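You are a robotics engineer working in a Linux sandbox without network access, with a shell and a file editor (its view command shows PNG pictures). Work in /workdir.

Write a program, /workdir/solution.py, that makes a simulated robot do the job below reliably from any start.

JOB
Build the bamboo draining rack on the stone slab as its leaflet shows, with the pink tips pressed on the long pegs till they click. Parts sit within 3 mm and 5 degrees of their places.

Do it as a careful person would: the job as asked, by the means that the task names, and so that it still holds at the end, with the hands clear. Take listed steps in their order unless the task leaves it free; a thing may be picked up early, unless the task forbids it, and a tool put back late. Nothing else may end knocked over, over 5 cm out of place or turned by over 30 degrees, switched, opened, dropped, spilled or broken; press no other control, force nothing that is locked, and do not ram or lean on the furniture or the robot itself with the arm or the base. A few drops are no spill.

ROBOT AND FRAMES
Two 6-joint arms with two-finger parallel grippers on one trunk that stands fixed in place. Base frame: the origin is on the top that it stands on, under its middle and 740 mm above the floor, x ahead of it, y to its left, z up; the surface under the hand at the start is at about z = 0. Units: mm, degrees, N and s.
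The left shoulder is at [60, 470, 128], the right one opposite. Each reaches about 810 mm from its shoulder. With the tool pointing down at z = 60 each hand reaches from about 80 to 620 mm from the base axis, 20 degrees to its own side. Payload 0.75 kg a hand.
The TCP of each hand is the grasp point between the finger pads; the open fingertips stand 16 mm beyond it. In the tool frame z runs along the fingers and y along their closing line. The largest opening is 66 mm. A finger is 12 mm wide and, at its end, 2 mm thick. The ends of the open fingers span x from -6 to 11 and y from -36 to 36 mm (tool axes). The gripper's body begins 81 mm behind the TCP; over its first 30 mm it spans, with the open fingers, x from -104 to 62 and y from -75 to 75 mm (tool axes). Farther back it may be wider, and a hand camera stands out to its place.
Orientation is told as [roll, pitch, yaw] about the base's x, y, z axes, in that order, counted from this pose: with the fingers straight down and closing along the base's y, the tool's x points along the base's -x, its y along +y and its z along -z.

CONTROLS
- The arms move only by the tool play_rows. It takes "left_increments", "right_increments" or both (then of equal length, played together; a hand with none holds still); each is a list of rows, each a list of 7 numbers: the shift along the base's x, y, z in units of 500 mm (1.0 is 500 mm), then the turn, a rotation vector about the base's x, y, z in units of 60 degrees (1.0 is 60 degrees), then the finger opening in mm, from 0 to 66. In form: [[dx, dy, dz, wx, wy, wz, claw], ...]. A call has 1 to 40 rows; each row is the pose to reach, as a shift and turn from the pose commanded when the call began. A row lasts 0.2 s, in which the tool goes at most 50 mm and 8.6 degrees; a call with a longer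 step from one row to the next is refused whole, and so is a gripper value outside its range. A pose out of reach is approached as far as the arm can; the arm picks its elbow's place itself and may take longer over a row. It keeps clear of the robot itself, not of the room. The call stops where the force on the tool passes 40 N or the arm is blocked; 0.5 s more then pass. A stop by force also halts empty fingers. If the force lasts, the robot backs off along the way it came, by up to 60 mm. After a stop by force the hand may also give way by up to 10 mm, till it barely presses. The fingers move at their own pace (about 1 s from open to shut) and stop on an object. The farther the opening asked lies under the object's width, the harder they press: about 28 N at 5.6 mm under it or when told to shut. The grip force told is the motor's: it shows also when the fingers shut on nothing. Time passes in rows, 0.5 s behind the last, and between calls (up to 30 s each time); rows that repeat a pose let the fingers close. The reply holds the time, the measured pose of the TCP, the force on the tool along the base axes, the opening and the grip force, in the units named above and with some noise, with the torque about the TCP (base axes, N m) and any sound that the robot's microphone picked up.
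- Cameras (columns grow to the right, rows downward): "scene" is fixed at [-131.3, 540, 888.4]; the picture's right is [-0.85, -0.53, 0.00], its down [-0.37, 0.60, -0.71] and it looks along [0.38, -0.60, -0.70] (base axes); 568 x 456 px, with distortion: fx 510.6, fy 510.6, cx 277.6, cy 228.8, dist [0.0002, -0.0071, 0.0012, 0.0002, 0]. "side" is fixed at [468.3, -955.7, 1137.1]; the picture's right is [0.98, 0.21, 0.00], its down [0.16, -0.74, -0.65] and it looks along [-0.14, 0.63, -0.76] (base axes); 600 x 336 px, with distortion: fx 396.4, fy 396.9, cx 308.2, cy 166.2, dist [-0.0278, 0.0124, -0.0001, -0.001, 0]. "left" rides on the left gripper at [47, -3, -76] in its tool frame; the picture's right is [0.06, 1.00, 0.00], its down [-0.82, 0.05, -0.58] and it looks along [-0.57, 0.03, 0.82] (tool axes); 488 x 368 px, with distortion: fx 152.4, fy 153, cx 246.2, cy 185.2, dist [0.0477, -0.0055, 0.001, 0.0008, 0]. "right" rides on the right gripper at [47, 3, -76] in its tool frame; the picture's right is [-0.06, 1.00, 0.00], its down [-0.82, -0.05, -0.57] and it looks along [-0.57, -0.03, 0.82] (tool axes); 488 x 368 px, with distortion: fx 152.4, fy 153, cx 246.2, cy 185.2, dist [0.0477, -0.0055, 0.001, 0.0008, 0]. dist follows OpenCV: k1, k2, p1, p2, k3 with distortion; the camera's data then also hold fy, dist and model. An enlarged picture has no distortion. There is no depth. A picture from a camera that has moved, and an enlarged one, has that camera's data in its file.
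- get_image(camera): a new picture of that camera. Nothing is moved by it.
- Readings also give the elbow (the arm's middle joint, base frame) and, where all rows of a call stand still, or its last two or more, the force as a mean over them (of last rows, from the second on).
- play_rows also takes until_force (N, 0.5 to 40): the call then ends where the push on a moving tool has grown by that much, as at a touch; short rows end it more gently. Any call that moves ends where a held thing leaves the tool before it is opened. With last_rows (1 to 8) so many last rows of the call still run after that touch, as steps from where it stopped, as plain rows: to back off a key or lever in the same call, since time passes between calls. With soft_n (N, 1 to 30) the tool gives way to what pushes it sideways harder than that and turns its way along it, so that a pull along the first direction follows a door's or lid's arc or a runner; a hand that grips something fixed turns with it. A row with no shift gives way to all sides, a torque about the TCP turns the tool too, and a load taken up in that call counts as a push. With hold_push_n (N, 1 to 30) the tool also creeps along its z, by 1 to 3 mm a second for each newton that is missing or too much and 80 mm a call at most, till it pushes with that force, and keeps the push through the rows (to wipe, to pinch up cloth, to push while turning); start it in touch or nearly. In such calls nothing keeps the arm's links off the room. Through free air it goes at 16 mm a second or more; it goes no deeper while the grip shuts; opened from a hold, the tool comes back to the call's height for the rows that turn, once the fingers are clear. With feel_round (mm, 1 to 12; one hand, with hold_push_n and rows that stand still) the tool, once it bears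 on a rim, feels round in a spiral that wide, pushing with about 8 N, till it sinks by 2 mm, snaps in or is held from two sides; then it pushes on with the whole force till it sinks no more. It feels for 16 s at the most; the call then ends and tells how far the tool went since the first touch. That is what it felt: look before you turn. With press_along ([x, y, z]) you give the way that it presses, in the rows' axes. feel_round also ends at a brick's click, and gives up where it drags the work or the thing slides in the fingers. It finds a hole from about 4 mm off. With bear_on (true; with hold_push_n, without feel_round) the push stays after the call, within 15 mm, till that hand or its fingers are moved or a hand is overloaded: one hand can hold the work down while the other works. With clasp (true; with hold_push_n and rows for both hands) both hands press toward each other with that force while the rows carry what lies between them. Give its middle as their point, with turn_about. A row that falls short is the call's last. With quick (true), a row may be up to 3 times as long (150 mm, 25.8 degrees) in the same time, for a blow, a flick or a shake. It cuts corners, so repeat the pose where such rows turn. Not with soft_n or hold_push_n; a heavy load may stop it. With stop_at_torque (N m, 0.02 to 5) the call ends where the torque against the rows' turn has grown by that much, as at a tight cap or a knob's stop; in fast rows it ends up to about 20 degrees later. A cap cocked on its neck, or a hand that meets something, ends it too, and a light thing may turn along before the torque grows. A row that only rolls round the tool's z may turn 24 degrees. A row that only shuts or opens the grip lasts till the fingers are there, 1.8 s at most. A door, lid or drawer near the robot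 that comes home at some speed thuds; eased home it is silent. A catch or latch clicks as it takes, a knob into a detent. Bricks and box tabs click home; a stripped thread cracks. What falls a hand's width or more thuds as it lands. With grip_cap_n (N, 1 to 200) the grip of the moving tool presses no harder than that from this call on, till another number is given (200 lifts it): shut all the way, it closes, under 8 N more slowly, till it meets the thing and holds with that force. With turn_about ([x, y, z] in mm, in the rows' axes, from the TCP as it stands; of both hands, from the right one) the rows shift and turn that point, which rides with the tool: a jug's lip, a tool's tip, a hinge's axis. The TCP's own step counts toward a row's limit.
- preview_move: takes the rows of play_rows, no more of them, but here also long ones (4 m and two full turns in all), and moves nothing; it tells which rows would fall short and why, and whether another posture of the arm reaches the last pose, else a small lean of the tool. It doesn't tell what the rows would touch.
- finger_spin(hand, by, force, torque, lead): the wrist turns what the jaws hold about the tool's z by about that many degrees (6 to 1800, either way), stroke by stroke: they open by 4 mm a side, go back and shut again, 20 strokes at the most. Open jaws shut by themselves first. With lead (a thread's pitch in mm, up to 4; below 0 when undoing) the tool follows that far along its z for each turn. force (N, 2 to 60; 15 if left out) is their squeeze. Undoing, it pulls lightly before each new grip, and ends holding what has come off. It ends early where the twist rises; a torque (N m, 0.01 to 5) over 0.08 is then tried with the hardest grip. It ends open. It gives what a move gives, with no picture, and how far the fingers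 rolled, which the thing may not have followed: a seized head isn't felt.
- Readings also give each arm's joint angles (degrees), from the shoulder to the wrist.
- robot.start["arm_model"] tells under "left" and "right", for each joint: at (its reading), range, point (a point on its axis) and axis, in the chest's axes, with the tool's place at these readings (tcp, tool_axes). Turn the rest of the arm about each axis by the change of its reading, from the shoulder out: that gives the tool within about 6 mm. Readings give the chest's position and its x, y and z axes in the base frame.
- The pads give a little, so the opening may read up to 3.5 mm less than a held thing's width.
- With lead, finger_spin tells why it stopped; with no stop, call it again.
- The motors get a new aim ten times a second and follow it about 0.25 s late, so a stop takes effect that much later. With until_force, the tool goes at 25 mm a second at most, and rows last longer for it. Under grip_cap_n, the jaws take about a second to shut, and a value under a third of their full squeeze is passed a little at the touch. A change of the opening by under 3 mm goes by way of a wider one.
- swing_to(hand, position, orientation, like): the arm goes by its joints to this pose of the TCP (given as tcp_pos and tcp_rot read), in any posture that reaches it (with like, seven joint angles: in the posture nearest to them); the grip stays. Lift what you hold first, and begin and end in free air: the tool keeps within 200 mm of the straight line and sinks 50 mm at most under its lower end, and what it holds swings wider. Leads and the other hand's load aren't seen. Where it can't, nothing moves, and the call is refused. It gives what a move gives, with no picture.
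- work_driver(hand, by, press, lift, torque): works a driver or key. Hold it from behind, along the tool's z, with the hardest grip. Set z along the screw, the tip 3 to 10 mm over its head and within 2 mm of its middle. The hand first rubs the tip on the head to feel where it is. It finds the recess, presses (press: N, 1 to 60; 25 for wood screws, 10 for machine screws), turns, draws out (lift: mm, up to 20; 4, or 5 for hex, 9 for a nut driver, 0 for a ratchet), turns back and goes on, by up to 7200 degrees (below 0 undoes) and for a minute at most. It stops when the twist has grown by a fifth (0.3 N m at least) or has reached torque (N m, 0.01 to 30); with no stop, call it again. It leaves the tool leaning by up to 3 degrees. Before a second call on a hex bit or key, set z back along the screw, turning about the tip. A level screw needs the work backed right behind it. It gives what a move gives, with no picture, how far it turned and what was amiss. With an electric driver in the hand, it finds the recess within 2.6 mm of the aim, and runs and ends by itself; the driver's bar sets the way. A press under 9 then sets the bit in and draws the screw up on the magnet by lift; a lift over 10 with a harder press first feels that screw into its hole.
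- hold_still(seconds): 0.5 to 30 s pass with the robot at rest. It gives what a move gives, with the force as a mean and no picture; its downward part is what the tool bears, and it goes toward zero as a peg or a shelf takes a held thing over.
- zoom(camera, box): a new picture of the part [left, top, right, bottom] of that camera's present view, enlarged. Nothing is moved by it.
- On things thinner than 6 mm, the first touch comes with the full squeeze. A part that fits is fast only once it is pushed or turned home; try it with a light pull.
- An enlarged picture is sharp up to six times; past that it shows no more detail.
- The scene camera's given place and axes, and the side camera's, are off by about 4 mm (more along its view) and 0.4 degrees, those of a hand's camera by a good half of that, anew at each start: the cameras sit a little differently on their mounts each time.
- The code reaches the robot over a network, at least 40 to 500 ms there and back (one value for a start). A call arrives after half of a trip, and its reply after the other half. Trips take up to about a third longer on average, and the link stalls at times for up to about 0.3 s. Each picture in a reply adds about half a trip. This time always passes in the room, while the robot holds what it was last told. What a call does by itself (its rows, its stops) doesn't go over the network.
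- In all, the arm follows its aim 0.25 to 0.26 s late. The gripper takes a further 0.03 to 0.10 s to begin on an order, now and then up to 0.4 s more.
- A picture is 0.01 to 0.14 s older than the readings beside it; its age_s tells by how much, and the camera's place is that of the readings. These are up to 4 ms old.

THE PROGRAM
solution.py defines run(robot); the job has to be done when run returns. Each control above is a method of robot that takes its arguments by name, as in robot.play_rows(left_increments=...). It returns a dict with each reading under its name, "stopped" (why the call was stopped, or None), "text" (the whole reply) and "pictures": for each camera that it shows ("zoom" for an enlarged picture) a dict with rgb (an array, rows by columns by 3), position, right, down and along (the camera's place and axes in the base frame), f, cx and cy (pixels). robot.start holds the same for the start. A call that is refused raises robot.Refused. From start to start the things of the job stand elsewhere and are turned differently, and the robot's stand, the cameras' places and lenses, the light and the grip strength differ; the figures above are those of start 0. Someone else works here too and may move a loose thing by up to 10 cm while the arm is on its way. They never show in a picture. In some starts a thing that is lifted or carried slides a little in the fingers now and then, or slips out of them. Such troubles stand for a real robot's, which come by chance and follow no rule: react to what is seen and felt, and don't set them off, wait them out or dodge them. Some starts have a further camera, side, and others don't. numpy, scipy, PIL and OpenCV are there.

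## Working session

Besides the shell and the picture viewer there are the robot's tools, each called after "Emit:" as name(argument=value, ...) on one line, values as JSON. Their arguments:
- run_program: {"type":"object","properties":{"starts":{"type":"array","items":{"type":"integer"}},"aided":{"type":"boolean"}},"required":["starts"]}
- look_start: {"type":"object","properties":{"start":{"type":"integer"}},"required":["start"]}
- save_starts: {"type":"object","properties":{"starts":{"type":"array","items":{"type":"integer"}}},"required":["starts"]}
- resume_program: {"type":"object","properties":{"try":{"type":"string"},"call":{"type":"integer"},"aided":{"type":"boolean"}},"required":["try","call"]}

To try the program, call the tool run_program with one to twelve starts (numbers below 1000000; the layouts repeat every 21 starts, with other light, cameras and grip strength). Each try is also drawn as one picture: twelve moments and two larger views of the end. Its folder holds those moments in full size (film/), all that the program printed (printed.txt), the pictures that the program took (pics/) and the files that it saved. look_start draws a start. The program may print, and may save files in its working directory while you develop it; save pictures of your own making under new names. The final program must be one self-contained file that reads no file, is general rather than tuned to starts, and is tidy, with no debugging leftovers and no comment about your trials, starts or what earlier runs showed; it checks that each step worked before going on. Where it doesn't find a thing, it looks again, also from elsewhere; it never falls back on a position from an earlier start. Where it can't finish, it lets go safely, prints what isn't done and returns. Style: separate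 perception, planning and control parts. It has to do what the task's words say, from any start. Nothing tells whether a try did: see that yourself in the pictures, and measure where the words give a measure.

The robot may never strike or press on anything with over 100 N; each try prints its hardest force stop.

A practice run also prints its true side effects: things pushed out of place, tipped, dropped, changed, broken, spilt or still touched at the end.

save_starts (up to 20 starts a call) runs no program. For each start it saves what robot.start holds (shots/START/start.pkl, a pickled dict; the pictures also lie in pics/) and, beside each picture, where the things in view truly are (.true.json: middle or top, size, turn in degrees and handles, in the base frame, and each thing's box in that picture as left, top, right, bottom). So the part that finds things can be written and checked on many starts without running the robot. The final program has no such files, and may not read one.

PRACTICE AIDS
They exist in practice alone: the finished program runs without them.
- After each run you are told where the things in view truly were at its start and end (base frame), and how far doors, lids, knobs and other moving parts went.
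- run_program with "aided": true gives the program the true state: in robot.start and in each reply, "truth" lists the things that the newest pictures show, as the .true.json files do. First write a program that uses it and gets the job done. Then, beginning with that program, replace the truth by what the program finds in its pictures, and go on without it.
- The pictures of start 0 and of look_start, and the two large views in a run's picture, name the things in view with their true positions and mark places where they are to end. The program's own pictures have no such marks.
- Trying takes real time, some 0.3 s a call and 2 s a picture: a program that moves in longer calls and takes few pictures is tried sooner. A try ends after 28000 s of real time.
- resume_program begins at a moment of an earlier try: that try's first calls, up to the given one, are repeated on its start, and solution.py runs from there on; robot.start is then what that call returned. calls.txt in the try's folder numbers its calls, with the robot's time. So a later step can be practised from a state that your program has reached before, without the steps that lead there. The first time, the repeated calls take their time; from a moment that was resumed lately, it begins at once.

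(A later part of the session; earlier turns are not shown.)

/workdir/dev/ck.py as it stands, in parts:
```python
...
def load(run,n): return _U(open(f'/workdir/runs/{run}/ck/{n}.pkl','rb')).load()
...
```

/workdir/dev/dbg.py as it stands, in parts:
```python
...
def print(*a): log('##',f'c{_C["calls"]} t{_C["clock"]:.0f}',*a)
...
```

Emit:
run_program(starts=[3], aided=true)

```text
start 3: the program ran to its end; ended at 60 s after 422 calls; force stops 0; side effects: none; picture: runs/025_start3/film.png
truly, at the start (base frame, mm): drip slab middle [141.0, -187.0, 11.0], turned -165.0 degrees; notched rail middle [387.0, -15.0, 19.0], turned -92.0 degrees; notched rail middle [482.0, -127.0, 19.0], turned -91.0 degrees; cross bar middle [231.0, 112.0, 10.0], turned -177.0 degrees; cross bar middle [274.0, 168.0, 10.0], turned -3.0 degrees; cross bar middle [331.0, 45.0, 10.0], turned -1.0 degrees; cross bar middle [141.0, 38.0, 10.0], turned 165.0 degrees; long peg middle [319.0, -347.0, 69.0], turned -92.0 degrees; long peg middle [360.0, -349.0, 69.0], turned -92.0 degrees; long peg middle [401.0, -350.0, 69.0], turned -92.0 degrees; long peg middle [442.0, -351.0, 69.0], turned -92.0 degrees; short peg middle [317.0, -391.0, 46.0], turned -92.0 degrees; short peg middle [358.0, -393.0, 46.0], turned -92.0 degrees; short peg middle [399.0, -394.0, 46.0], turned -92.0 degrees; short peg middle [440.0, -395.0, 46.0], turned -92.0 degrees; cup plate middle [460.0, 129.0, 7.0], turned 5.0 degrees
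truly, at the end (base frame, mm): drip slab middle [141.0, -187.0, 11.0], turned -165.0 degrees; notched rail middle [387.0, -15.0, 19.0], turned -92.0 degrees; notched rail middle [482.0, -127.0, 19.0], turned -91.0 degrees; cross bar middle [231.0, 112.0, 10.0], turned -177.0 degrees; cross bar middle [274.0, 168.0, 10.0], turned -3.0 degrees; cross bar middle [331.0, 45.0, 10.0], turned -1.0 degrees; cross bar middle [141.0, 38.0, 10.0], turned 165.0 degrees; long peg middle [319.0, -347.0, 69.0], turned -92.0 degrees; long peg middle [360.0, -349.0, 69.0], turned -92.0 degrees; long peg middle [401.0, -350.0, 69.0], turned -92.0 degrees; long peg middle [442.0, -351.0, 69.0], turned -92.0 degrees; short peg middle [317.0, -391.0, 46.0], turned -92.0 degrees; short peg middle [358.0, -393.0, 46.0], turned -92.0 degrees; short peg middle [399.0, -394.0, 46.0], turned -92.0 degrees; short peg middle [440.0, -395.0, 46.0], turned -92.0 degrees; cup plate middle [460.0, 129.0, 7.0], turned 5.0 degrees
```

```bash
cd /workdir; python3 - <<'E'
import pickle,glob,collections,re
d=pickle.load(open(sorted(glob.glob('runs/*/p.pkl'))[-1],'rb'))
print(sum(x[2] is None for x in d),len(d))
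for x in [x for x in d if x[2]][:5]: print(x[1],x[2][:260])
print(collections.Counter(re.sub(r'[-\d.]+','#',x[2].split('(')[1].split(';')[0]) for x in d if x[2]))
E
```

```text
142 420
6 row 18, 19, 20, 21, 22, 23, 24, 25, 26, 27, 28, 29, 30, 31, 32, 33 (row 18: the arm would meet the robot's body; short by 4.0 mm and 0.0 degrees; no clear posture reaches the last pose from here)
4 row 19, 20, 21, 22, 23, 24, 25, 26, 27, 28, 29, 30, 31 (row 19: the arm would meet the robot's body; short by 4.0 mm and 0.0 degrees; no clear posture reaches the last pose from here; it does with the tool turned by [-22.0, 21.0, 0.0] degrees about the base ax
5 row 17, 18, 19, 20, 21, 22, 23, 24, 25, 26, 27, 28, 29, 30, 31, 32 (row 17: the arm would meet the robot's body; short by 6.0 mm and 0.0 degrees; no clear posture reaches the last pose from here)
4 row 15, 16, 17, 18, 19, 20, 21, 22, 23, 24, 25, 26, 27, 28, 29, 30, 31 (row 15: the arm would meet the robot's body; short by 4.0 mm and 0.0 degrees; no clear posture reaches the last pose from here)
5 row 29, 30, 31, 32 (row 29: the arm would meet the robot's body; short by 6.0 mm and 0.0 degrees; no clear posture reaches the last pose from here; it does with the tool turned by [-14.0, 4.0, 2.0] degrees about the base axes)
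Counter({"row #: the arm would meet the robot's body": 278})
```

```bash
cd /workdir && ls src dev && wc -l src/*
```

```text
dev:
P.json
armfit.py
base.py
cache
cal.py
calib_views.py
ck.py
dbg.py
det.py
dry.py
e1.py
e2.py
e3.py
e4.py
errs.py
f.sh
fing.py
geo.py
geofit.py
lib.py
mk.sh
mont.py
ov.py
poses.pkl
pshapes.py
rect.py
sb.sh
sett.py
stiff.py
sub.py
views.pkl
x1.py
x2.py
x3.py
x4.py
x5.py
x6.py
x7.py
x8.py
x9.py

src:
00_math.py
10_shapes.py
20_edges.py
30_chain.py
40_belief.py
50_eyes.py
55_find.py
57_scene.py
58_seats.py
60_room.py
65_grasps.py
70_arm.py
80_job.py
    92 src/00_math.py
   236 src/10_shapes.py
   168 src/20_edges.py
    72 src/30_chain.py
   249 src/40_belief.py
   159 src/50_eyes.py
   254 src/55_find.py
   127 src/57_scene.py
    42 src/58_seats.py
    75 src/60_room.py
   190 src/65_grasps.py
   167 src/70_arm.py
   299 src/80_job.py
  2130 total
```

```bash
cd /workdir && cat src/80_job*
```

```text
# ======================================================================== control: the job

SURVEY = {"right": ((5, 250, -5), (45, 250, -5), (85, 230, -5), (70, 430, 10), (52, 460, 12), (28, 460, 12), (5, 430, 5),
                    (10, 260, 0)),
          "left": ((20, 430, 10), (38, 460, 12), (60, 450, 10), (85, 300, 0), (55, 300, 0))}
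SURVEY_HEIGHT = 290.0
PATIENCE = 12


def root_of(thing):
    return root_of(thing.parent) if isinstance(thing.parent, Thing) else thing


class Builder:
    """Does the leaflet's steps."""

    def __init__(self, robot):
        self.belief = Belief()
        self.arms = [Arm(robot, self.belief, side) for side in ("right", "left")]
        self.eyes = [Eye(robot, self.belief, name) for name in ("scene", "side") if name in robot.start["pictures"]]
        self.scene = Scene(self.belief)
        self.planner = Planner(self.arms, self.scene)
        self.busy, self.seats = None, {}

    # ---- moving

    def travel(self, arm, goal):
        if self.busy not in (None, arm):
            self.park(self.busy)
        self.busy = arm
        arm.follow(route(arm, self.planner.terrain(arm.held), moving_points(arm), goal))

    def visit(self, arm, tool):
        """Takes a hand's camera to a place from which to look."""
        arm.grip = arm.grip if arm.held else WIDE_OPEN
        self.travel(arm, tool)

    def park(self, arm):
        self.visit(arm, view_pose(arm, 15, 260, 0, 280))
        self.busy = None

    def align(self, arm, goal, keys, tolerance, rounds):
        """Glides to a tool pose till the given points, in tool axes, lie within the tolerance of their aims."""
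        for _ in range(rounds):
            arm.glide(goal)
            miss = np.linalg.norm((carry(arm.tool(), keys) - carry(goal, keys)) * (1, 1, 0.5), axis=1).max()
            if miss < tolerance:
                return
        if miss > 3:
            raise Trouble(f"the {arm.side} arm doesn't get to its aim")

    # ---- looking round

    def tour(self, swing=0):
        """Takes both hand cameras round over the table, calibrating them on the way; returns their views."""
        views = []
        for arm in [arm for arm in self.arms if arm.held] or self.arms:
            for bearing, radius, tilt in SURVEY[arm.side]:
                self.visit(arm, view_pose(arm, bearing + swing, radius, tilt, SURVEY_HEIGHT))
                if radius > 450:
                    arm.glide(arm.tool())
                if radius <= 300 and not arm.held:
                    arm.eye.calibrate()
                views.append(self.scene.view(arm.eye))
                self.scene.discover(LARGE, views[-1:])
        return views

    def inspect(self, frame):
        """An enlarged view of a spot from close by."""
        arm, tool = self.planner.vantage(frame[:3, 3], 200)
        if self.busy is not arm or np.linalg.norm(arm.tool()[:3, 3] - tool[:3, 3]) > 60:
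            self.visit(arm, tool)
        return [self.scene.close_view(self.scene.view(arm.eye), frame)]

    def survey(self):
        views = self.tour()
        self.scene.review(views)
        views += [self.scene.view(eye, eye.wide) for eye in self.eyes]
        for swing in (-9, 9, None):
            self.scene.clutter = carve(views, self.belief.things)
            self.scene.discover(SMALL, views, self.inspect)
            if swing is None or not self.scene.missing(COUNTS):
                break
            views = self.tour(swing) + views[:13]
            self.scene.discover(LARGE, views)
        self.scene.clutter = carve(views, self.belief.things)

    def seek(self, thing):
        """Looks from several places for a thing that has been moved."""
        spot, views = thing.pose()[:3, 3] * (1, 1, 0), []
        region = WORKTOP & (np.linalg.norm(GRID - spot[:2], axis=-1) < 150)
        for height in (220, 250, 280):
            arm, tool = self.planner.vantage(spot, height, [view.camera()[:3, 3] for view in views])
            self.visit(arm, tool)
            views.append(self.scene.view(arm.eye))
            closer = (lambda frame: [self.scene.close_view(views[-1], frame)]) if thing.kind in SMALL else (lambda frame: views)
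            if self.scene.locate(thing, find(thing.kind, views, region), closer):
                thing.astray = False
                return
        for member in self.scene.family(thing):
            self.belief.remove(member)
        raise Trouble(f"the {thing.kind} can't be found")

    @staticmethod
    def miss(thing):
        thing.astray = True
        return Trouble(f"the {thing.kind} isn't where it was")

    # ---- taking a part

    def pick(self, move):
        arm, thing, hold = move.arm, move.thing, HOLDS[move.thing.kind]
        above, root = thing.shape.high[2] - hold.height, root_of(thing)
        arm.grip = opening_for(self.planner.terrain(thing), thing.pose() @ move.grasp, hold)
        self.travel(arm, raised(thing.pose() @ move.grasp, above + HOVER))
        self.belief.loosen(root, sliding(root.kind, 1.2, 0.5))
        self.scene.look(arm.eye)
        if self.scene.look(arm.eye, around(raised(thing.pose(), thing.shape.high[2]), 45)).get(thing, 0) < 0.45:
            raise self.miss(root)
        self.planner.shun(arm, thing.pose() @ move.grasp, 3)
        pads = np.array([(FINGERTIP_X, 0, FINGERTIP_Z)])
        if arm.grip - hold.width < 14:
            self.align(arm, raised(thing.pose() @ move.grasp, above + 4), pads, 1.0, 3)
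        self.align(arm, thing.pose() @ move.grasp, pads, 1.3, 3)
        stood, opening = thing.pose(), arm.grip
        arm.set_grip(0)
        if not -4 < arm.width() - hold.width < 2:
            arm.set_grip(opening)
            raise self.miss(root)
        self.take(arm, thing, stood)
        if thing.kind.endswith("peg"):
            arm.relax()
            arm.glide(raised(arm.tool(), 26), 2.5, settle=False)
            self.belief.loosen(root, sliding(root.kind, 2.5, 1))

    def take(self, arm, thing, stood):
        """Hands a part over to the arm in the filter; the pads have centred it and squared it up."""
        held = inverse(arm.tool()) @ stood
        axis = 1 if HOLDS[thing.kind].symmetry <= 2 else None
        across = held[:3, 1] * np.sign(held[1, 1]) if axis else unit(np.array([0, 1, 0]) - held[1, 2] * held[:3, 2])
        held[:3, :3] = turn(np.cross(across, (0, 1, 0))) @ held[:3, :3]
        held[1, 3] = 0.0
        self.belief.put(thing, arm.hand, held, spread((1.0, 0.35, 1.0), (0.5, 1.2, 0.5)), arm.tool())
        arm.held = thing

    # ---- setting a part down

    def release(self, arm, parent, sigma):
        thing, hold = arm.held, HOLDS[arm.held.kind]
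        arm.relax()
        where = thing.pose()
        arm.held = None
        self.belief.put(thing, parent, where if parent is None else inverse(parent.pose()) @ where, sigma)
        arm.set_grip(opening_for(self.planner.terrain(thing), arm.tool(), hold))
        arm.follow(rise(arm, arm.tool(), arm.tool()[2, 3] + thing.shape.high[2] - hold.height + HOVER))

    def sight_held(self, arm, points):
        """Looks at the held part, which may have slid along the pads; returns the support of the things in view."""
        thing = arm.held
        for slide in (1.5, 6.0, 15.0):
            self.belief.loosen(thing, spread((slide, 0.1, slide), (0.2, 1.3 * slide, 0.2)), arm.tool())
            wide = self.scene.look(arm.eye)
            if self.scene.look(arm.eye, points).get(thing, 0) > 0.45:
                return wide
        raise Trouble(f"the {thing.kind} can't be made out in the hand")

    def set_down(self, arm, seat):
        thing = arm.held
        self.sight_held(arm, around(thing.pose(), 50))
        self.lower(arm, lambda height: raised(seat.pose(), height) @ inverse(thing.value), 18, -1, 2)
        self.release(arm, None, spread(1, 1))
        where = thing.pose()
        self.belief.put(thing, None, flat(*where[:2, 3], 0, yaw_of(where)), sliding(thing.kind, 2.5, 1))
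        self.scene.look(arm.eye)

    @staticmethod
    def lower(arm, goal, start, end, push):
        """Goes down through the given heights with the friction shaken out, and bears on the part at the end."""
        heights = np.r_[np.linspace(start, end, int((start - end) / 2) + 4), [end] * 5]
        pushes = np.clip(np.arange(len(heights)) - len(heights) + 7, 0, 4) / 4 * push
        bearing = arm.bearing(arm.held.pose()[:3, 3], -UP)
        joints = np.array([arm.joints_for(goal(height)) for height in heights]) + pushes[:, None] * bearing
        arm.play(joints + shaking(np.r_[np.full(len(heights) - 3, 1.8), 1.2, 0.7, 0]))

    @staticmethod
    def feel_round(arm, goal, height, radius):
        """Circles outward under a light push, so that the part finds its opening."""
        shares = np.r_[np.linspace(0.25, 1, 26), 0.7, 0.4, 0, 0]
        circle = [pose((share * radius * np.cos(i * 0.6), share * radius * np.sin(i * 0.6), 0)) @ goal(height)
                  for i, share in enumerate(shares)]
        bearing = arm.bearing(arm.held.pose()[:3, 3], -2 * UP)
        arm.play(np.array([arm.joints_for(tool) for tool in circle]) + bearing + shaking(1.8 * np.ceil(shares)))

    def insert(self, arm, seat):
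        """Lines the held part up over its seat and feels it home; False if it stays on the rim."""
        thing, slab = arm.held, root_of(seat.base)

        def goal(height):
            return raised(seat.pose(), height) @ inverse(thing.value)

        mouth = around(raised(seat.pose(), seat.depth), 45)
        self.belief.loosen(slab, sliding("slab", 0.8, 0.25))
        if seat.base is not slab:
            self.belief.loosen(seat.base, spread((0.2, 0.2, 0.1), (0.6, 0.6, 0)))
        support = self.sight_held(arm, mouth)
        if np.median([support[member] for member in self.scene.family(slab) if member in support] or [0]) < 0.5:
            raise self.miss(slab)
        arm.glide(goal(seat.depth + 4))
        self.scene.look(arm.eye, mouth)
        self.align(arm, goal(seat.depth + 2.5), carry(thing.value, seat.keys), 1.2, 2)
        entry, arm.clicked = seat.depth - 4, False
        self.lower(arm, goal, seat.depth + 2.5, entry, 0)
        if seat.miss(thing)[1] > entry + 2:
            self.feel_round(arm, goal, entry, 3.0)
        if seat.miss(thing)[1] > entry + 2:
            return arm.clicked
        self.lower(arm, goal, entry, 0, 3)
        if seat.kind == "tip":
            return self.press(arm, goal) or seat.miss(thing)[1] < 1
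        if seat.miss(thing)[1] > 1.5:
            self.feel_round(arm, goal, 0, 2.0)
        return seat.miss(thing)[1] < 2.5

    def press(self, arm, goal):
        """Pushes harder and harder along the peg till the tip clicks."""
        bearing = arm.bearing(arm.held.pose()[:3, 3], -UP)
        for force in (6, 9, 12, 16, 20):
            if not arm.clicked:
                arm.play(arm.joints_for(goal(0)) + force * bearing + shaking([1.2, 1.2, 0.8, 0.5, 0]))
        return arm.clicked

    def place(self, move):
        arm, thing, seat = move.arm, move.thing, move.seat.spun(move.spin)
        self.planner.shun(arm, seat.pose() @ inverse(thing.value), 1.5)
        self.travel(arm, raised(seat.pose(), seat.depth + 18) @ inverse(thing.value))
        if seat.base is None:
            return self.set_down(arm, seat)
        if not self.insert(arm, seat):
            raise Trouble(f"the {thing.kind} doesn't go in")
        self.release(arm, seat.base, spread(1.2, (0.4, 1.2, 0.8) if seat.keys.any() else (1.2, 1.2, 0)))
        self.scene.look(arm.eye, around(raised(thing.pose(), thing.shape.high[2]), 60))
        beside, above = seat.miss(thing)
        if (beside > 3.5 or above > 3) and not arm.clicked:
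            raise Trouble(f"the {thing.kind} doesn't sit right")
        lean = 0.8 if thing.kind.endswith("peg") else 0.05
        self.belief.put(thing, seat.base, seat.frame, spread((0.3, 0.3, 0.1), (lean, lean, 0.1)))
        thing.built, move.seat.part = True, thing

    # ---- the steps

    def recover(self):
        """Takes the strain out of the busy arm and notes a part that has left its fingers."""
        arm = self.busy
        if arm is None:
            return
        thing = arm.held
        if thing and arm.width() < HOLDS[thing.kind].width - 5:
            where, arm.held, thing.astray = thing.pose(), None, True
            self.belief.put(thing, None, flat(*where[:2, 3], 0, yaw_of(where)), sliding(thing.kind, 1, 1))
        with suppress(Trouble):
            arm.anchor(arm.linkage.q)

    def advance(self, kind, seats):
        """Seats one more part of a kind, or brings one within reach."""
        for thing in [thing for thing in self.belief.things if thing.astray]:
            self.seek(thing)
        things = [arm.held for arm in self.arms if arm.held] or self.scene.loose(kind)
        for _ in range(12):
            move = self.planner.next_move(things, seats)
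            if move.cost >= FAR:
                break
            ends = [move.thing.pose() @ move.grasp, move.seat.spun(move.spin).pose() @ move.grasp]
            barred = [tool for tool in ends[move.arm.held is not None:] if not move.arm.reaches(tool)]
            if not barred:
                if move.arm.held is None:
                    self.pick(move)
                return self.place(move)
            self.planner.shun(move.arm, barred[0], FAR)
        raise Trouble(f"no arm can bring a {kind} to its place")

    def step(self, kind):
        """Fills the seats of one kind, for as long as there are parts and the setbacks are few."""
        if kind not in self.seats:
            self.seats[kind] = seats_for(kind, self.scene)
        for _ in range(len(self.seats[kind]) + PATIENCE):
            seats = [seat for seat in self.seats[kind] if seat.part is None]
            if not seats or not self.scene.loose(kind):
                return
            try:
                self.advance(kind, seats)
            except Trouble as trouble:
                print(f"setback: {trouble}")
                self.recover()

    def build(self):
        for kind in ORDER:
            self.step(kind)
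        self.park(self.busy)
```

```bash
cd /workdir && cat src/70_arm.py src/65_grasps.py src/60_room.py
```

```text
# ======================================================================== control: one arm

FRICTION = np.array([0.27, 0.7, -0.6, 0.7, 0.3, 0.45]) * DEG
STIFFNESS = np.array([100e3, 245e3, 210e3, 200e3, 75e3, 100e3])
ROW_SHIFT, ROW_TURN, MOST_ROWS = 45.0, 8.0 * DEG, 40


class Trouble(Exception):
    """A step didn't work out."""


def reading(reply, side):
    rotation = Rotation.from_euler("xyz", reply[side + "_tcp_rot"], degrees=True).as_matrix()
    return pose(reply[side + "_tcp_pos"], rotation @ TOOL_DOWN)


def shaking(sizes):
    """Joint offsets that swing to and fro across the friction band, so that the joints follow their aim."""
    return (np.asarray(sizes) * (-1.0) ** np.arange(len(sizes))[::-1])[:, None] * FRICTION


class Sag:
    """Learns how far each joint's command has to lie from its aim: a small offset and a part due to weight."""

    def __init__(self, chain):
        self.chain = chain
        self.value = np.tile([0, -0.14 * DEG], (6, 1))
        self.cov = np.tile(np.diag(np.square([0.08 * DEG, 0.04 * DEG])), (6, 1, 1))

    def features(self, q):
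        return np.c_[np.ones(6), self.chain.weights(q)]

    def at(self, q):
        return np.sum(self.value * self.features(q), 1)

    def learn(self, q, miss):
        features = self.features(q)
        lever = np.einsum("jab,jb->ja", self.cov, features)
        gain = lever / (np.sum(lever * features, 1) + (0.11 * DEG) ** 2)[:, None]
        self.value += gain * np.clip(miss, -0.4 * DEG, 0.4 * DEG)[:, None]
        self.cov -= gain[:, :, None] * lever[:, None, :]
        self.cov[:, 0, 0] += (0.015 * DEG) ** 2


class Arm:
    """Drives one soft arm to true poses."""

    SETTLE = np.linspace(1.7, 0.5, 10)

    def __init__(self, robot, belief, side):
        self.robot, self.side = robot, side
        self.chain = Chain(robot.start["arm_model"][side], np.array(robot.start["chest position"]))
        self.command = reading(robot.start, side)
        self.eye = HandEye(robot, belief, side, self.chain, self.command)
        self.hand, self.linkage, self.sag = self.eye.hand, self.eye.linkage, Sag(self.chain)
        self.reply, self.grip, self.held = robot.start, WIDE_OPEN, None
        self.aim, self.clicked = self.linkage.q, False

    def tool(self):
        return self.hand.pose()

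    def width(self):
        return self.reply[self.side + "_grip_width"]

    def force(self):
        return np.array(self.reply.get(self.side + "_mean force", self.reply[self.side + "_wrist_force"]))

    def joints_for(self, tool):
        return self.linkage.joints_for(tool @ inverse(self.hand.value))

    def tool_at(self, q):
        return self.linkage.tool_at(q) @ self.hand.value

    def command_for(self, q):
        return self.chain.tool(q + self.sag.at(q))

    def bearing(self, point, force):
        """The joint offsets that make the arm push with a force at a point."""
        return self.chain.twists(self.linkage.q).T @ np.r_[force, np.cross(point, force)] / STIFFNESS

    def commands_for(self, joints):
        """The poses to command for these joint readings, with further ones between those that lie far apart."""
        commands, last = [], self.chain.joints(self.command)
        for aim in joints:
            q = aim + self.sag.at(aim)
            step = to_twist(inverse(self.chain.tool(last)) @ self.chain.tool(q))
            count = int(max(np.linalg.norm(step[:3]) / ROW_SHIFT, np.linalg.norm(step[3:]) / ROW_TURN) * 1.1) + 1
            commands += [self.chain.tool(last + (q - last) * (i + 1) / count) for i in range(count)]
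            last = q
        return commands

    def rows_to(self, commands):
        """Rows for the given poses, with the turn counted on past half a round."""
        rows, turned = [], np.zeros(3)
        for command in commands:
            short = turn_of(command[:3, :3] @ self.command[:3, :3].T)
            turned = min(short, short - 2 * np.pi * unit(short), key=lambda way: np.linalg.norm(way - turned))
            rows.append(np.r_[(command[:3, 3] - self.command[:3, 3]) / 500, turned / (60 * DEG), self.grip].tolist())
        return rows

    def reaches(self, tool):
        """Asks the robot whether it would go all the way down to a true pose, with a little to spare."""
        over = self.chain.within_reach(raised(tool, 100))
        commands = self.commands_for([self.joints_for(over), self.joints_for(raised(tool, -3))])
        rows = self.rows_to(commands[::-(len(commands) // 20 + 1)][::-1])
        try:
            short = self.robot.preview_move(**{self.side + "_increments": rows}).get(self.side + " hand would fall short")
        except self.robot.Refused:
            return True
        return str(len(rows)) not in re.findall(r"\d+", str(short).split("(")[0])

    def send(self, control, command, **arguments):
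        """Makes one call that is to end with the given pose commanded, and takes in the reply."""
        try:
            self.reply = control(**arguments)
        except self.robot.Refused as refusal:
            raise Trouble(f"a move of the {self.side} arm was refused: {refusal}") from refusal
        self.command = command
        self.clicked |= any(sound in self.reply["text"] for sound in ("snap", "click"))
        self.eye.follow(reading(self.reply, self.side), self.width())
        if self.reply["stopped"]:
            raise Trouble(f"the {self.side} arm was stopped: {self.reply['stopped']}")

    def play(self, joints):
        """Commands these joint readings, one a row."""
        commands, self.aim = self.commands_for(joints), joints[-1]
        while commands:
            rows = list(itertools.takewhile(lambda row: np.linalg.norm(row[3:6]) * 60 < 160, self.rows_to(commands[:MOST_ROWS])))
            self.send(self.robot.play_rows, commands[len(rows) - 1], **{self.side + "_increments": rows})
            commands = commands[len(rows):]
            if commands and np.linalg.norm((self.command_for(self.linkage.q) - self.command)[:3, 3]) > 18:
                raise Trouble(f"the {self.side} arm fell short on its way")

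    def anchor(self, q):
        """Sets the command outright: rows only add to it, so a stop or a shortfall leaves it unknown."""
        self.command, self.aim = self.command_for(q), q
        angles = Rotation.from_matrix(self.command[:3, :3] @ TOOL_DOWN).as_euler("xyz", degrees=True)
        self.send(self.robot.swing_to, self.command, hand=self.side, position=self.command[:3, 3].tolist(),
                  orientation=angles.tolist(), like=self.reply[self.side + "_joint angles"])

    def follow(self, tools):
        """Goes through true poses in free air."""
        self.play([self.joints_for(tool) for tool in tools])
        lag = np.linalg.norm((self.tool() - tools[-1])[:3, 3])
        self.anchor(self.aim if lag < 18 else self.linkage.q)
        if lag >= 18:
            raise Trouble(f"the {self.side} arm fell short of its aim")

    def glide(self, tool, step=8.0, settle=True):
        """A short, straight move with the friction shaken out on the way; to settle, the shaking dies down slowly."""
        start = self.tool()
        twist = to_twist(inverse(start) @ tool)
        count = int(max(np.linalg.norm(twist[:3]) / step, np.linalg.norm(twist[3:]) / (3 * DEG))) + 1
        joints = [self.joints_for(start @ from_twist(twist * (i + 1) / count)) for i in range(count)]
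        sizes = np.r_[np.full(count, 1.5), self.SETTLE[:len(self.SETTLE) * settle], 0]
        self.play(np.array(joints + [joints[-1]] * (len(sizes) - count)) + shaking(sizes))
        if settle and np.abs(self.aim - self.linkage.q).max() < 0.8 * DEG:
            self.sag.learn(self.aim, self.aim - self.linkage.q)

        self.grip = float(opening)
        self.play([self.aim] * 3)

    def relax(self):
        """Takes the push out of the joints."""
        self.play([self.linkage.q] * 2)

# ======================================================================== planning: grasps

# How a kind of part is held: fingertip height over its foot, its width, offsets along it,
# tilts about the closing line (degrees), and how many turns leave it looking the same.
Hold = namedtuple("Hold", "height width offsets tilts symmetry")
HOLDS = {"rail": Hold(5, 22, (18,), (0, 15, -15), 1),
         "bar": Hold(5, 20, (0, 16, -16, 32, -32), (0, 15, 30, -15), 2),
         "plate": Hold(3.5, 58, (0,), (0, 15, 30, -15), 2),
         "long peg": Hold(92, 12, (0,), (0, 12, 24, 34), 24),
         "short peg": Hold(54, 12, (0,), (0, 12, 24, 34), 24),
         "tip": Hold(4, 2 * TIP_RADIUS, (0,), (0, 9, 18, 27, 36, -12, -22, -32), 24),
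         "cup": Hold(78, 2 * CUP_RADIUS, (0,), (0, 12, 24, 34), 24)}
EASY, FAR, HOVER = 9.0, 1e3, 25.0

# A way to move a part: the arm, the tool's pose in the part's frame, the seat and the part's spin in it.
Move = namedtuple("Move", "cost arm thing grasp seat spin")


def grasp_of(hold, offset, tilt):
    fingertips = pose((offset, 0, hold.height), turn((0, -tilt * DEG, 0)) @ TOOL_DOWN)
    return fingertips @ pose((-FINGERTIP_X, 0, -FINGERTIP_Z))


def opening_for(terrain, tool, hold):
    """The widest of a few openings round a part for which the fingers have room."""
    openings = np.minimum(hold.width + np.array([20, 15, 10]), WIDE_OPEN)
    room = [np.count_nonzero(terrain.depths(carry(tool, gripper_points(opening)))[:2] < 1) for opening in openings]
    return float(openings[np.argmax(room)])


def view_pose(arm, bearing, radius, tilt, height):
    """A tool pose by its bearing toward the middle of the table (degrees), its radius from the shoulder and its tilt."""
    swung = flat(*arm.chain.shoulder[:2], height, -np.sign(arm.chain.shoulder[1]) * bearing * DEG)
    return swung @ pose((radius, 0, 0), turn((0, -tilt * DEG, 0)) @ TOOL_DOWN)


def outline_points(shape):
    """Points round a part, in its own frame."""
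    return box_points(shape.low, shape.high, 12)


def moving_points(arm):
    """Points round the gripper and what it holds, in tool axes."""
    load = [carry(arm.held.value, outline_points(arm.held.shape))] if arm.held else []
    return np.vstack([gripper_points(arm.grip if arm.held is None else arm.width())] + load)


def awkwardness(chain, tool):
    """Nought for an easy posture, FAR for one that the arm can't hold steadily."""
    stretch, q = chain.stretch(tool), chain.joints(tool)
    wrist = tool[:3, 3] - chain.hand * tool[:3, 2] - chain.shoulder
    if stretch > 0.965 or chain.margin(q) < 4 * DEG or q[4] < 18 * DEG or abs(q[3]) > 100 * DEG or np.hypot(*wrist[:2]) < 120:
        return FAR
    return (max(0, stretch - 0.88) / 0.045) ** 2 + max(0, 1 - chain.margin(q) / (20 * DEG)) + 0.4 * abs(q[3]) + 0.1 * abs(q[5])


class Grasps:
    """The ways in which an arm may hold a part: tool poses in its frame, by style and by spin about its axis."""

    def __init__(self, arm, thing):
        self.arm, self.thing, hold = arm, thing, HOLDS[thing.kind]
        self.spins = np.arange(max(hold.symmetry, 2)) * 2 * np.pi / max(hold.symmetry, 2)
        styles = list(itertools.product(hold.offsets, hold.tilts))
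        firsts = [grasp_of(hold, offset, tilt) for offset, tilt in styles]
        self.dislikes = np.array([abs(offset) / 25 + (tilt / 26) ** 2 + 0.6 * (tilt < 0) for offset, tilt in styles])
        if arm.held is thing:
            firsts, self.dislikes = [inverse(thing.value)], np.zeros(1)
        self.poses = [[flat(0, 0, 0, spin) @ first for spin in self.spins] for first in firsts]

    def join(self, first, last, goal):
        """The cheapest move from the cost tables of its two ends."""
        total = first[:, :, None] + last[:, None, :] + self.dislikes[:, None, None]
        if HOLDS[self.thing.kind].symmetry == 1:
            total = total + FAR * (1 - np.eye(len(self.spins)))
        style, start, end = np.unravel_index(np.argmin(total), total.shape)
        return Move(total[style, start, end], self.arm, self.thing, self.poses[style][start], goal, self.spins[end] - self.spins[start])


class Planner:
    """Chooses arms, grasps and resting places."""

    def __init__(self, arms, scene):
        self.arms, self.scene, self.shunned = arms, scene, []
        self.fixtures = [column(0, 0, 54, 0, 70), column(0, 0, 24, 0, 300)]
        self.beyond_robot = np.linalg.norm(GRID, axis=-1) > 75
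        for arm in arms:
            x, y, _ = arm.chain.shoulder
            self.fixtures += [column(x, y, 103, 0, 20), column(x, y, 86, 0, 165)]
            self.beyond_robot &= np.linalg.norm(GRID - (x, y), axis=-1) > 160

    def terrain(self, without=None):
        things = [thing for thing in self.scene.belief.things if thing is not without]
        solids = self.fixtures + [solid for thing in things for solid in solids_of(thing)]
        return Terrain(solids, self.scene.clutter * self.beyond_robot)

    def shun(self, arm, tool, penalty):
        """Makes a tool pose that didn't work out, and those like it, dearer."""
        self.shunned.append((arm, tool, penalty))

    def penalty(self, arm, tool):
        return sum(penalty for other, failed, penalty in self.shunned
                   if other is arm and np.linalg.norm((tool - failed)[:3, 3]) < 12 and np.abs(tool - failed)[:3, :3].max() < 0.23)

    def costs(self, grasps, terrain, frame):
        """The cost of each grasp of a part at a pose."""
        arm, shape, hold = grasps.arm, grasps.thing.shape, HOLDS[grasps.thing.kind]
        table = np.full((len(grasps.poses), len(grasps.spins)), FAR)
        if np.linalg.norm(frame[:2, 3] - arm.chain.shoulder[:2]) > 780:
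            return table
        gripper, own = gripper_points(min(hold.width + 10, WIDE_OPEN)), carry(frame, outline_points(shape))
        for style, index in np.ndindex(*table.shape):
            tool = frame @ grasps.poses[style][index]
            cost = awkwardness(arm.chain, tool)
            if cost < FAR:
                points = carry(tool, gripper)
                lift = max(terrain.lift(np.vstack([points, own])), shape.high[2] - hold.height + HOVER)
                short = max(arm.chain.stretch(raised(tool, lift)) - 0.96, 0)
                table[style, index] = cost + terrain.crowding(points) + (short / 0.015) ** 2 + self.penalty(arm, tool)
        return table

    def first_costs(self, grasps, terrain):
        """The cost of taking each grasp where the part is now; in the hand, only the present one is to be had."""
        if grasps.arm.held is grasps.thing:
            return np.where(grasps.spins == 0, 0, FAR)[None]
        return self.costs(grasps, terrain, grasps.thing.pose())

    def able(self, thing):
        """The arms that may move a part."""
        return [arm for arm in self.arms if arm.held is thing] or self.arms

    def moves(self, things, seats):
        """For each seat, the best move there of each of the things by each arm, cheapest first."""
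        found = [[] for _ in seats]
        starts = [self.terrain(thing) for thing in things]
        around = starts[0] if len(things) == 1 else self.terrain()
        for arm in self.able(things[0]):
            ends = [self.costs(Grasps(arm, things[0]), around, seat.pose()) for seat in seats]
            for thing, terrain in zip(things, starts):
                grasps = Grasps(arm, thing)
                first = self.first_costs(grasps, terrain)
                for options, seat, last in zip(found, seats, ends):
                    options.append(grasps.join(first, last, seat))
        return [sorted(options, key=lambda move: move.cost) for options in found]

    def detour(self, thing, seat):
        """The best move to a free place on the table, at the cost of going on from there to the seat as well."""
        terrain, outline = self.terrain(thing), outline_points(thing.shape)
        givers = [Grasps(arm, thing) for arm in self.able(thing)]
        takers = [Grasps(arm, Thing(thing.kind, NOWHERE)) for arm in self.arms]
        giver, first = min(((grasps, self.first_costs(grasps, terrain)) for grasps in givers), key=lambda pair: pair[1].min())
        taker, last = min(((grasps, self.costs(grasps, terrain, seat.pose())) for grasps in takers), key=lambda pair: pair[1].min())
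        shoulders = np.array([grasps.arm.chain.shoulder[:2] for grasps in (giver, taker)])
        spots = np.mgrid[90:560:20, -440:441:20].reshape(2, -1).T
        spots = spots[np.argsort(np.abs(np.linalg.norm(spots[:, None] - shoulders, axis=2) - 380).max(1))]
        yaws = np.arange(0, 360 / min(HOLDS[thing.kind].symmetry, 12), 30) * DEG
        frames = (flat(x, y, 0, yaw) for x, y in spots[:400] for yaw in yaws)
        options = [Move(FAR, *[None] * 5)]
        for frame in itertools.islice((frame for frame in frames if terrain.depths(carry(frame, outline))[-2] < 1), 30):
            move = giver.join(first, self.costs(giver, terrain, frame), Seat(thing.kind, None, frame, 0))
            onward = taker.join(self.costs(taker, terrain, frame), last, seat)
            options.append(move._replace(cost=move.cost + onward.cost + 1.5 * (terrain.depths(carry(frame, outline))[-1] > 1)))
        return min(options, key=lambda move: move.cost)

    def next_move(self, things, seats):
        """A move to the seat that has the fewest easy ones, or by way of the table if it has none."""
        options = self.moves(things, seats)
        easy = [sum(move.cost < EASY for move in moves) for moves in options]
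        index = min(range(len(seats)), key=lambda i: (easy[i] == 0, easy[i], -options[i][0].cost * (1 if easy[i] else -1)))
        move = options[index][0]
        if easy[index] or move.thing.kind.endswith("peg"):
            return move
        detour = min((self.detour(thing, seats[index]) for thing in things), key=lambda option: option.cost)
        return detour if detour.cost + 5 < move.cost else move

    def vantage(self, spot, height, used=()):
        """An arm and a tool pose from which its camera sees a spot well, if possible not from a place used before."""
        best = (np.inf, None, None)
        for arm in [arm for arm in self.arms if arm.held] or self.arms:
            bearing, points, terrain = np.arctan2(*(spot - arm.chain.shoulder)[1::-1]), moving_points(arm), self.terrain(arm.held)
            for swing, tilt, ahead in itertools.product((0, 45, -45, 90, -90, 140, -140), (0, 14, 28), (0, 70, 150)):
                tool = flat(*spot[:2], height, bearing + swing * DEG) @ pose((-ahead, 0, 0), turn((0, -tilt * DEG, 0)) @ TOOL_DOWN)
                camera = tool @ arm.eye.node.value
                seen = carry(inverse(camera), spot)
                sight = spot + (0, 0, 25) + np.linspace(0.1, 0.9, 17)[:, None] * (camera[:3, 3] - spot)
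                cost = (0.3 * awkwardness(arm.chain, tool) + max(terrain.lift(carry(tool, points)), 0) / 10 + ahead / 150
                        + 6 * abs(seen[1] / seen[2] + 0.4) + 3 * (terrain.depths(sight)[0] > 0) + abs(swing) / 200
                        + sum(3 * (np.linalg.norm(camera[:3, 3] - other) < 90) for other in used) + self.penalty(arm, tool))
                best = min(best, (cost, arm, tool), key=lambda option: option[0])
        return best[1:]

# ======================================================================== planning: room to move

def finger_points():
    """One finger in slices, in tool axes, with y counted from its pad."""
    levels, slices = (-81, -57, -42, FINGERTIP_Z), []
    bounds = ((-27.5, -27.5, -22, -1), (7, 7, 5.8, 0), (24, 24, 24.5, 9), (42, 32.5, 31.5, 2))
    for z in (FINGERTIP_Z, 8, 0, -10, -20, -31, -42, -57, -70):
        x0, y0, x1, y1 = (np.interp(z, levels, bound) for bound in bounds)
        slices.append(box_points((x0, y0, z), (x1, y1, z), 8))
    return np.vstack(slices)


HIGHEST = 330.0
FINGER_POINTS = finger_points()
BODY_POINTS = np.vstack([box_points((-23, -76, -98), (23, 76, -74), 12), box_points((23, -11, -93), (63, 11, -71), 11),
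                         carry(pose((-82.5, 0, -102), turn((0, 24 * DEG, 0))), box_points((-23, -22, -24), (23, 22, 0), 12)),
                         box_points((-60, -22, -134), (-36, 22, -110), 12), box_points((-36, -24, -134), (-24, 24, -80), 14),
                         box_points((-42, -42, -230), (42, 42, -134), 28)])


def gripper_points(opening):
    finger = FINGER_POINTS + (0, opening / 2, 0)
    return np.vstack([finger, finger * (1, -1, 1), BODY_POINTS])


def raised(frame, height):
    return pose(UP * height) @ frame


class Terrain:
    """The height of everything on the table, on a grid, grown sideways by several margins."""

    MARGINS, WEIGHTS = (3, 6, 9, 15, 24), np.array([20, 5, 2, 0.7, 0.3])

    def __init__(self, solids, clutter):
        height = np.zeros(CELLS, np.float32)
        for corners in sorted(solids, key=lambda corners: corners[:, 2].max()):
            outline = np.rint(16 * (corners[:, 1::-1] - CORNER[::-1]) / CELL).astype(np.int32)
            cv2.fillConvexPoly(height, cv2.convexHull(outline), float(corners[:, 2].max()), cv2.LINE_8, 4)
        height = np.maximum(height, clutter)
        self.grown = np.array([cv2.dilate(height, disc(margin / CELL)) for margin in self.MARGINS])

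    def depths(self, points):
        """For each margin, how far the lowest of the points lies under the terrain."""
        rows, columns = cells_of(points)
        return np.max(self.grown[:, rows, columns] - points[:, 2], 1)

    def crowding(self, points):
        """Nought where the points have room, more as they come near things or into them."""
        return float(self.WEIGHTS @ np.clip(self.depths(points) / 12, 0, 3))

    def lift(self, points):
        """How far the points have to rise to pass well over everything."""
        return float(self.depths(points)[-1]) + 16


def route(arm, terrain, points, goal):
    """True tool poses to a goal: straight up, across above everything, straight down."""
    start = arm.tool()
    first, last = arm.joints_for(start), arm.joints_for(goal)
    sweep = np.linalg.norm(carry(goal, points) - carry(start, points), axis=1).max()
    count = int(max(sweep / 36, np.abs(last - first).max() / (7 * DEG))) + 1
    tools = [start] + [arm.tool_at(first + (last - first) * i / count) for i in range(1, count)] + [goal]
    for _ in range(2):
        level = min(max(tool[2, 3] + terrain.lift(carry(tool, points)) for tool in tools), HIGHEST)
        tools = [arm.chain.within_reach(raised(tool, max(level - tool[2, 3], 0))) for tool in tools]
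    return rise(arm, start, tools[0][2, 3]) + tools + rise(arm, goal, tools[-1][2, 3])[::-1] + [goal]


def rise(arm, tool, level):
    """Poses from just above the tool's up to a level, in steps that start gently."""
    height = level - tool[2, 3]
    steps = [step for step in (6, 16, 32, 55, 85, 120, 160, 200, 240, 280) if step < height] + [height] * int(height > 3)
    return [arm.chain.within_reach(raised(tool, step)) for step in steps]
```

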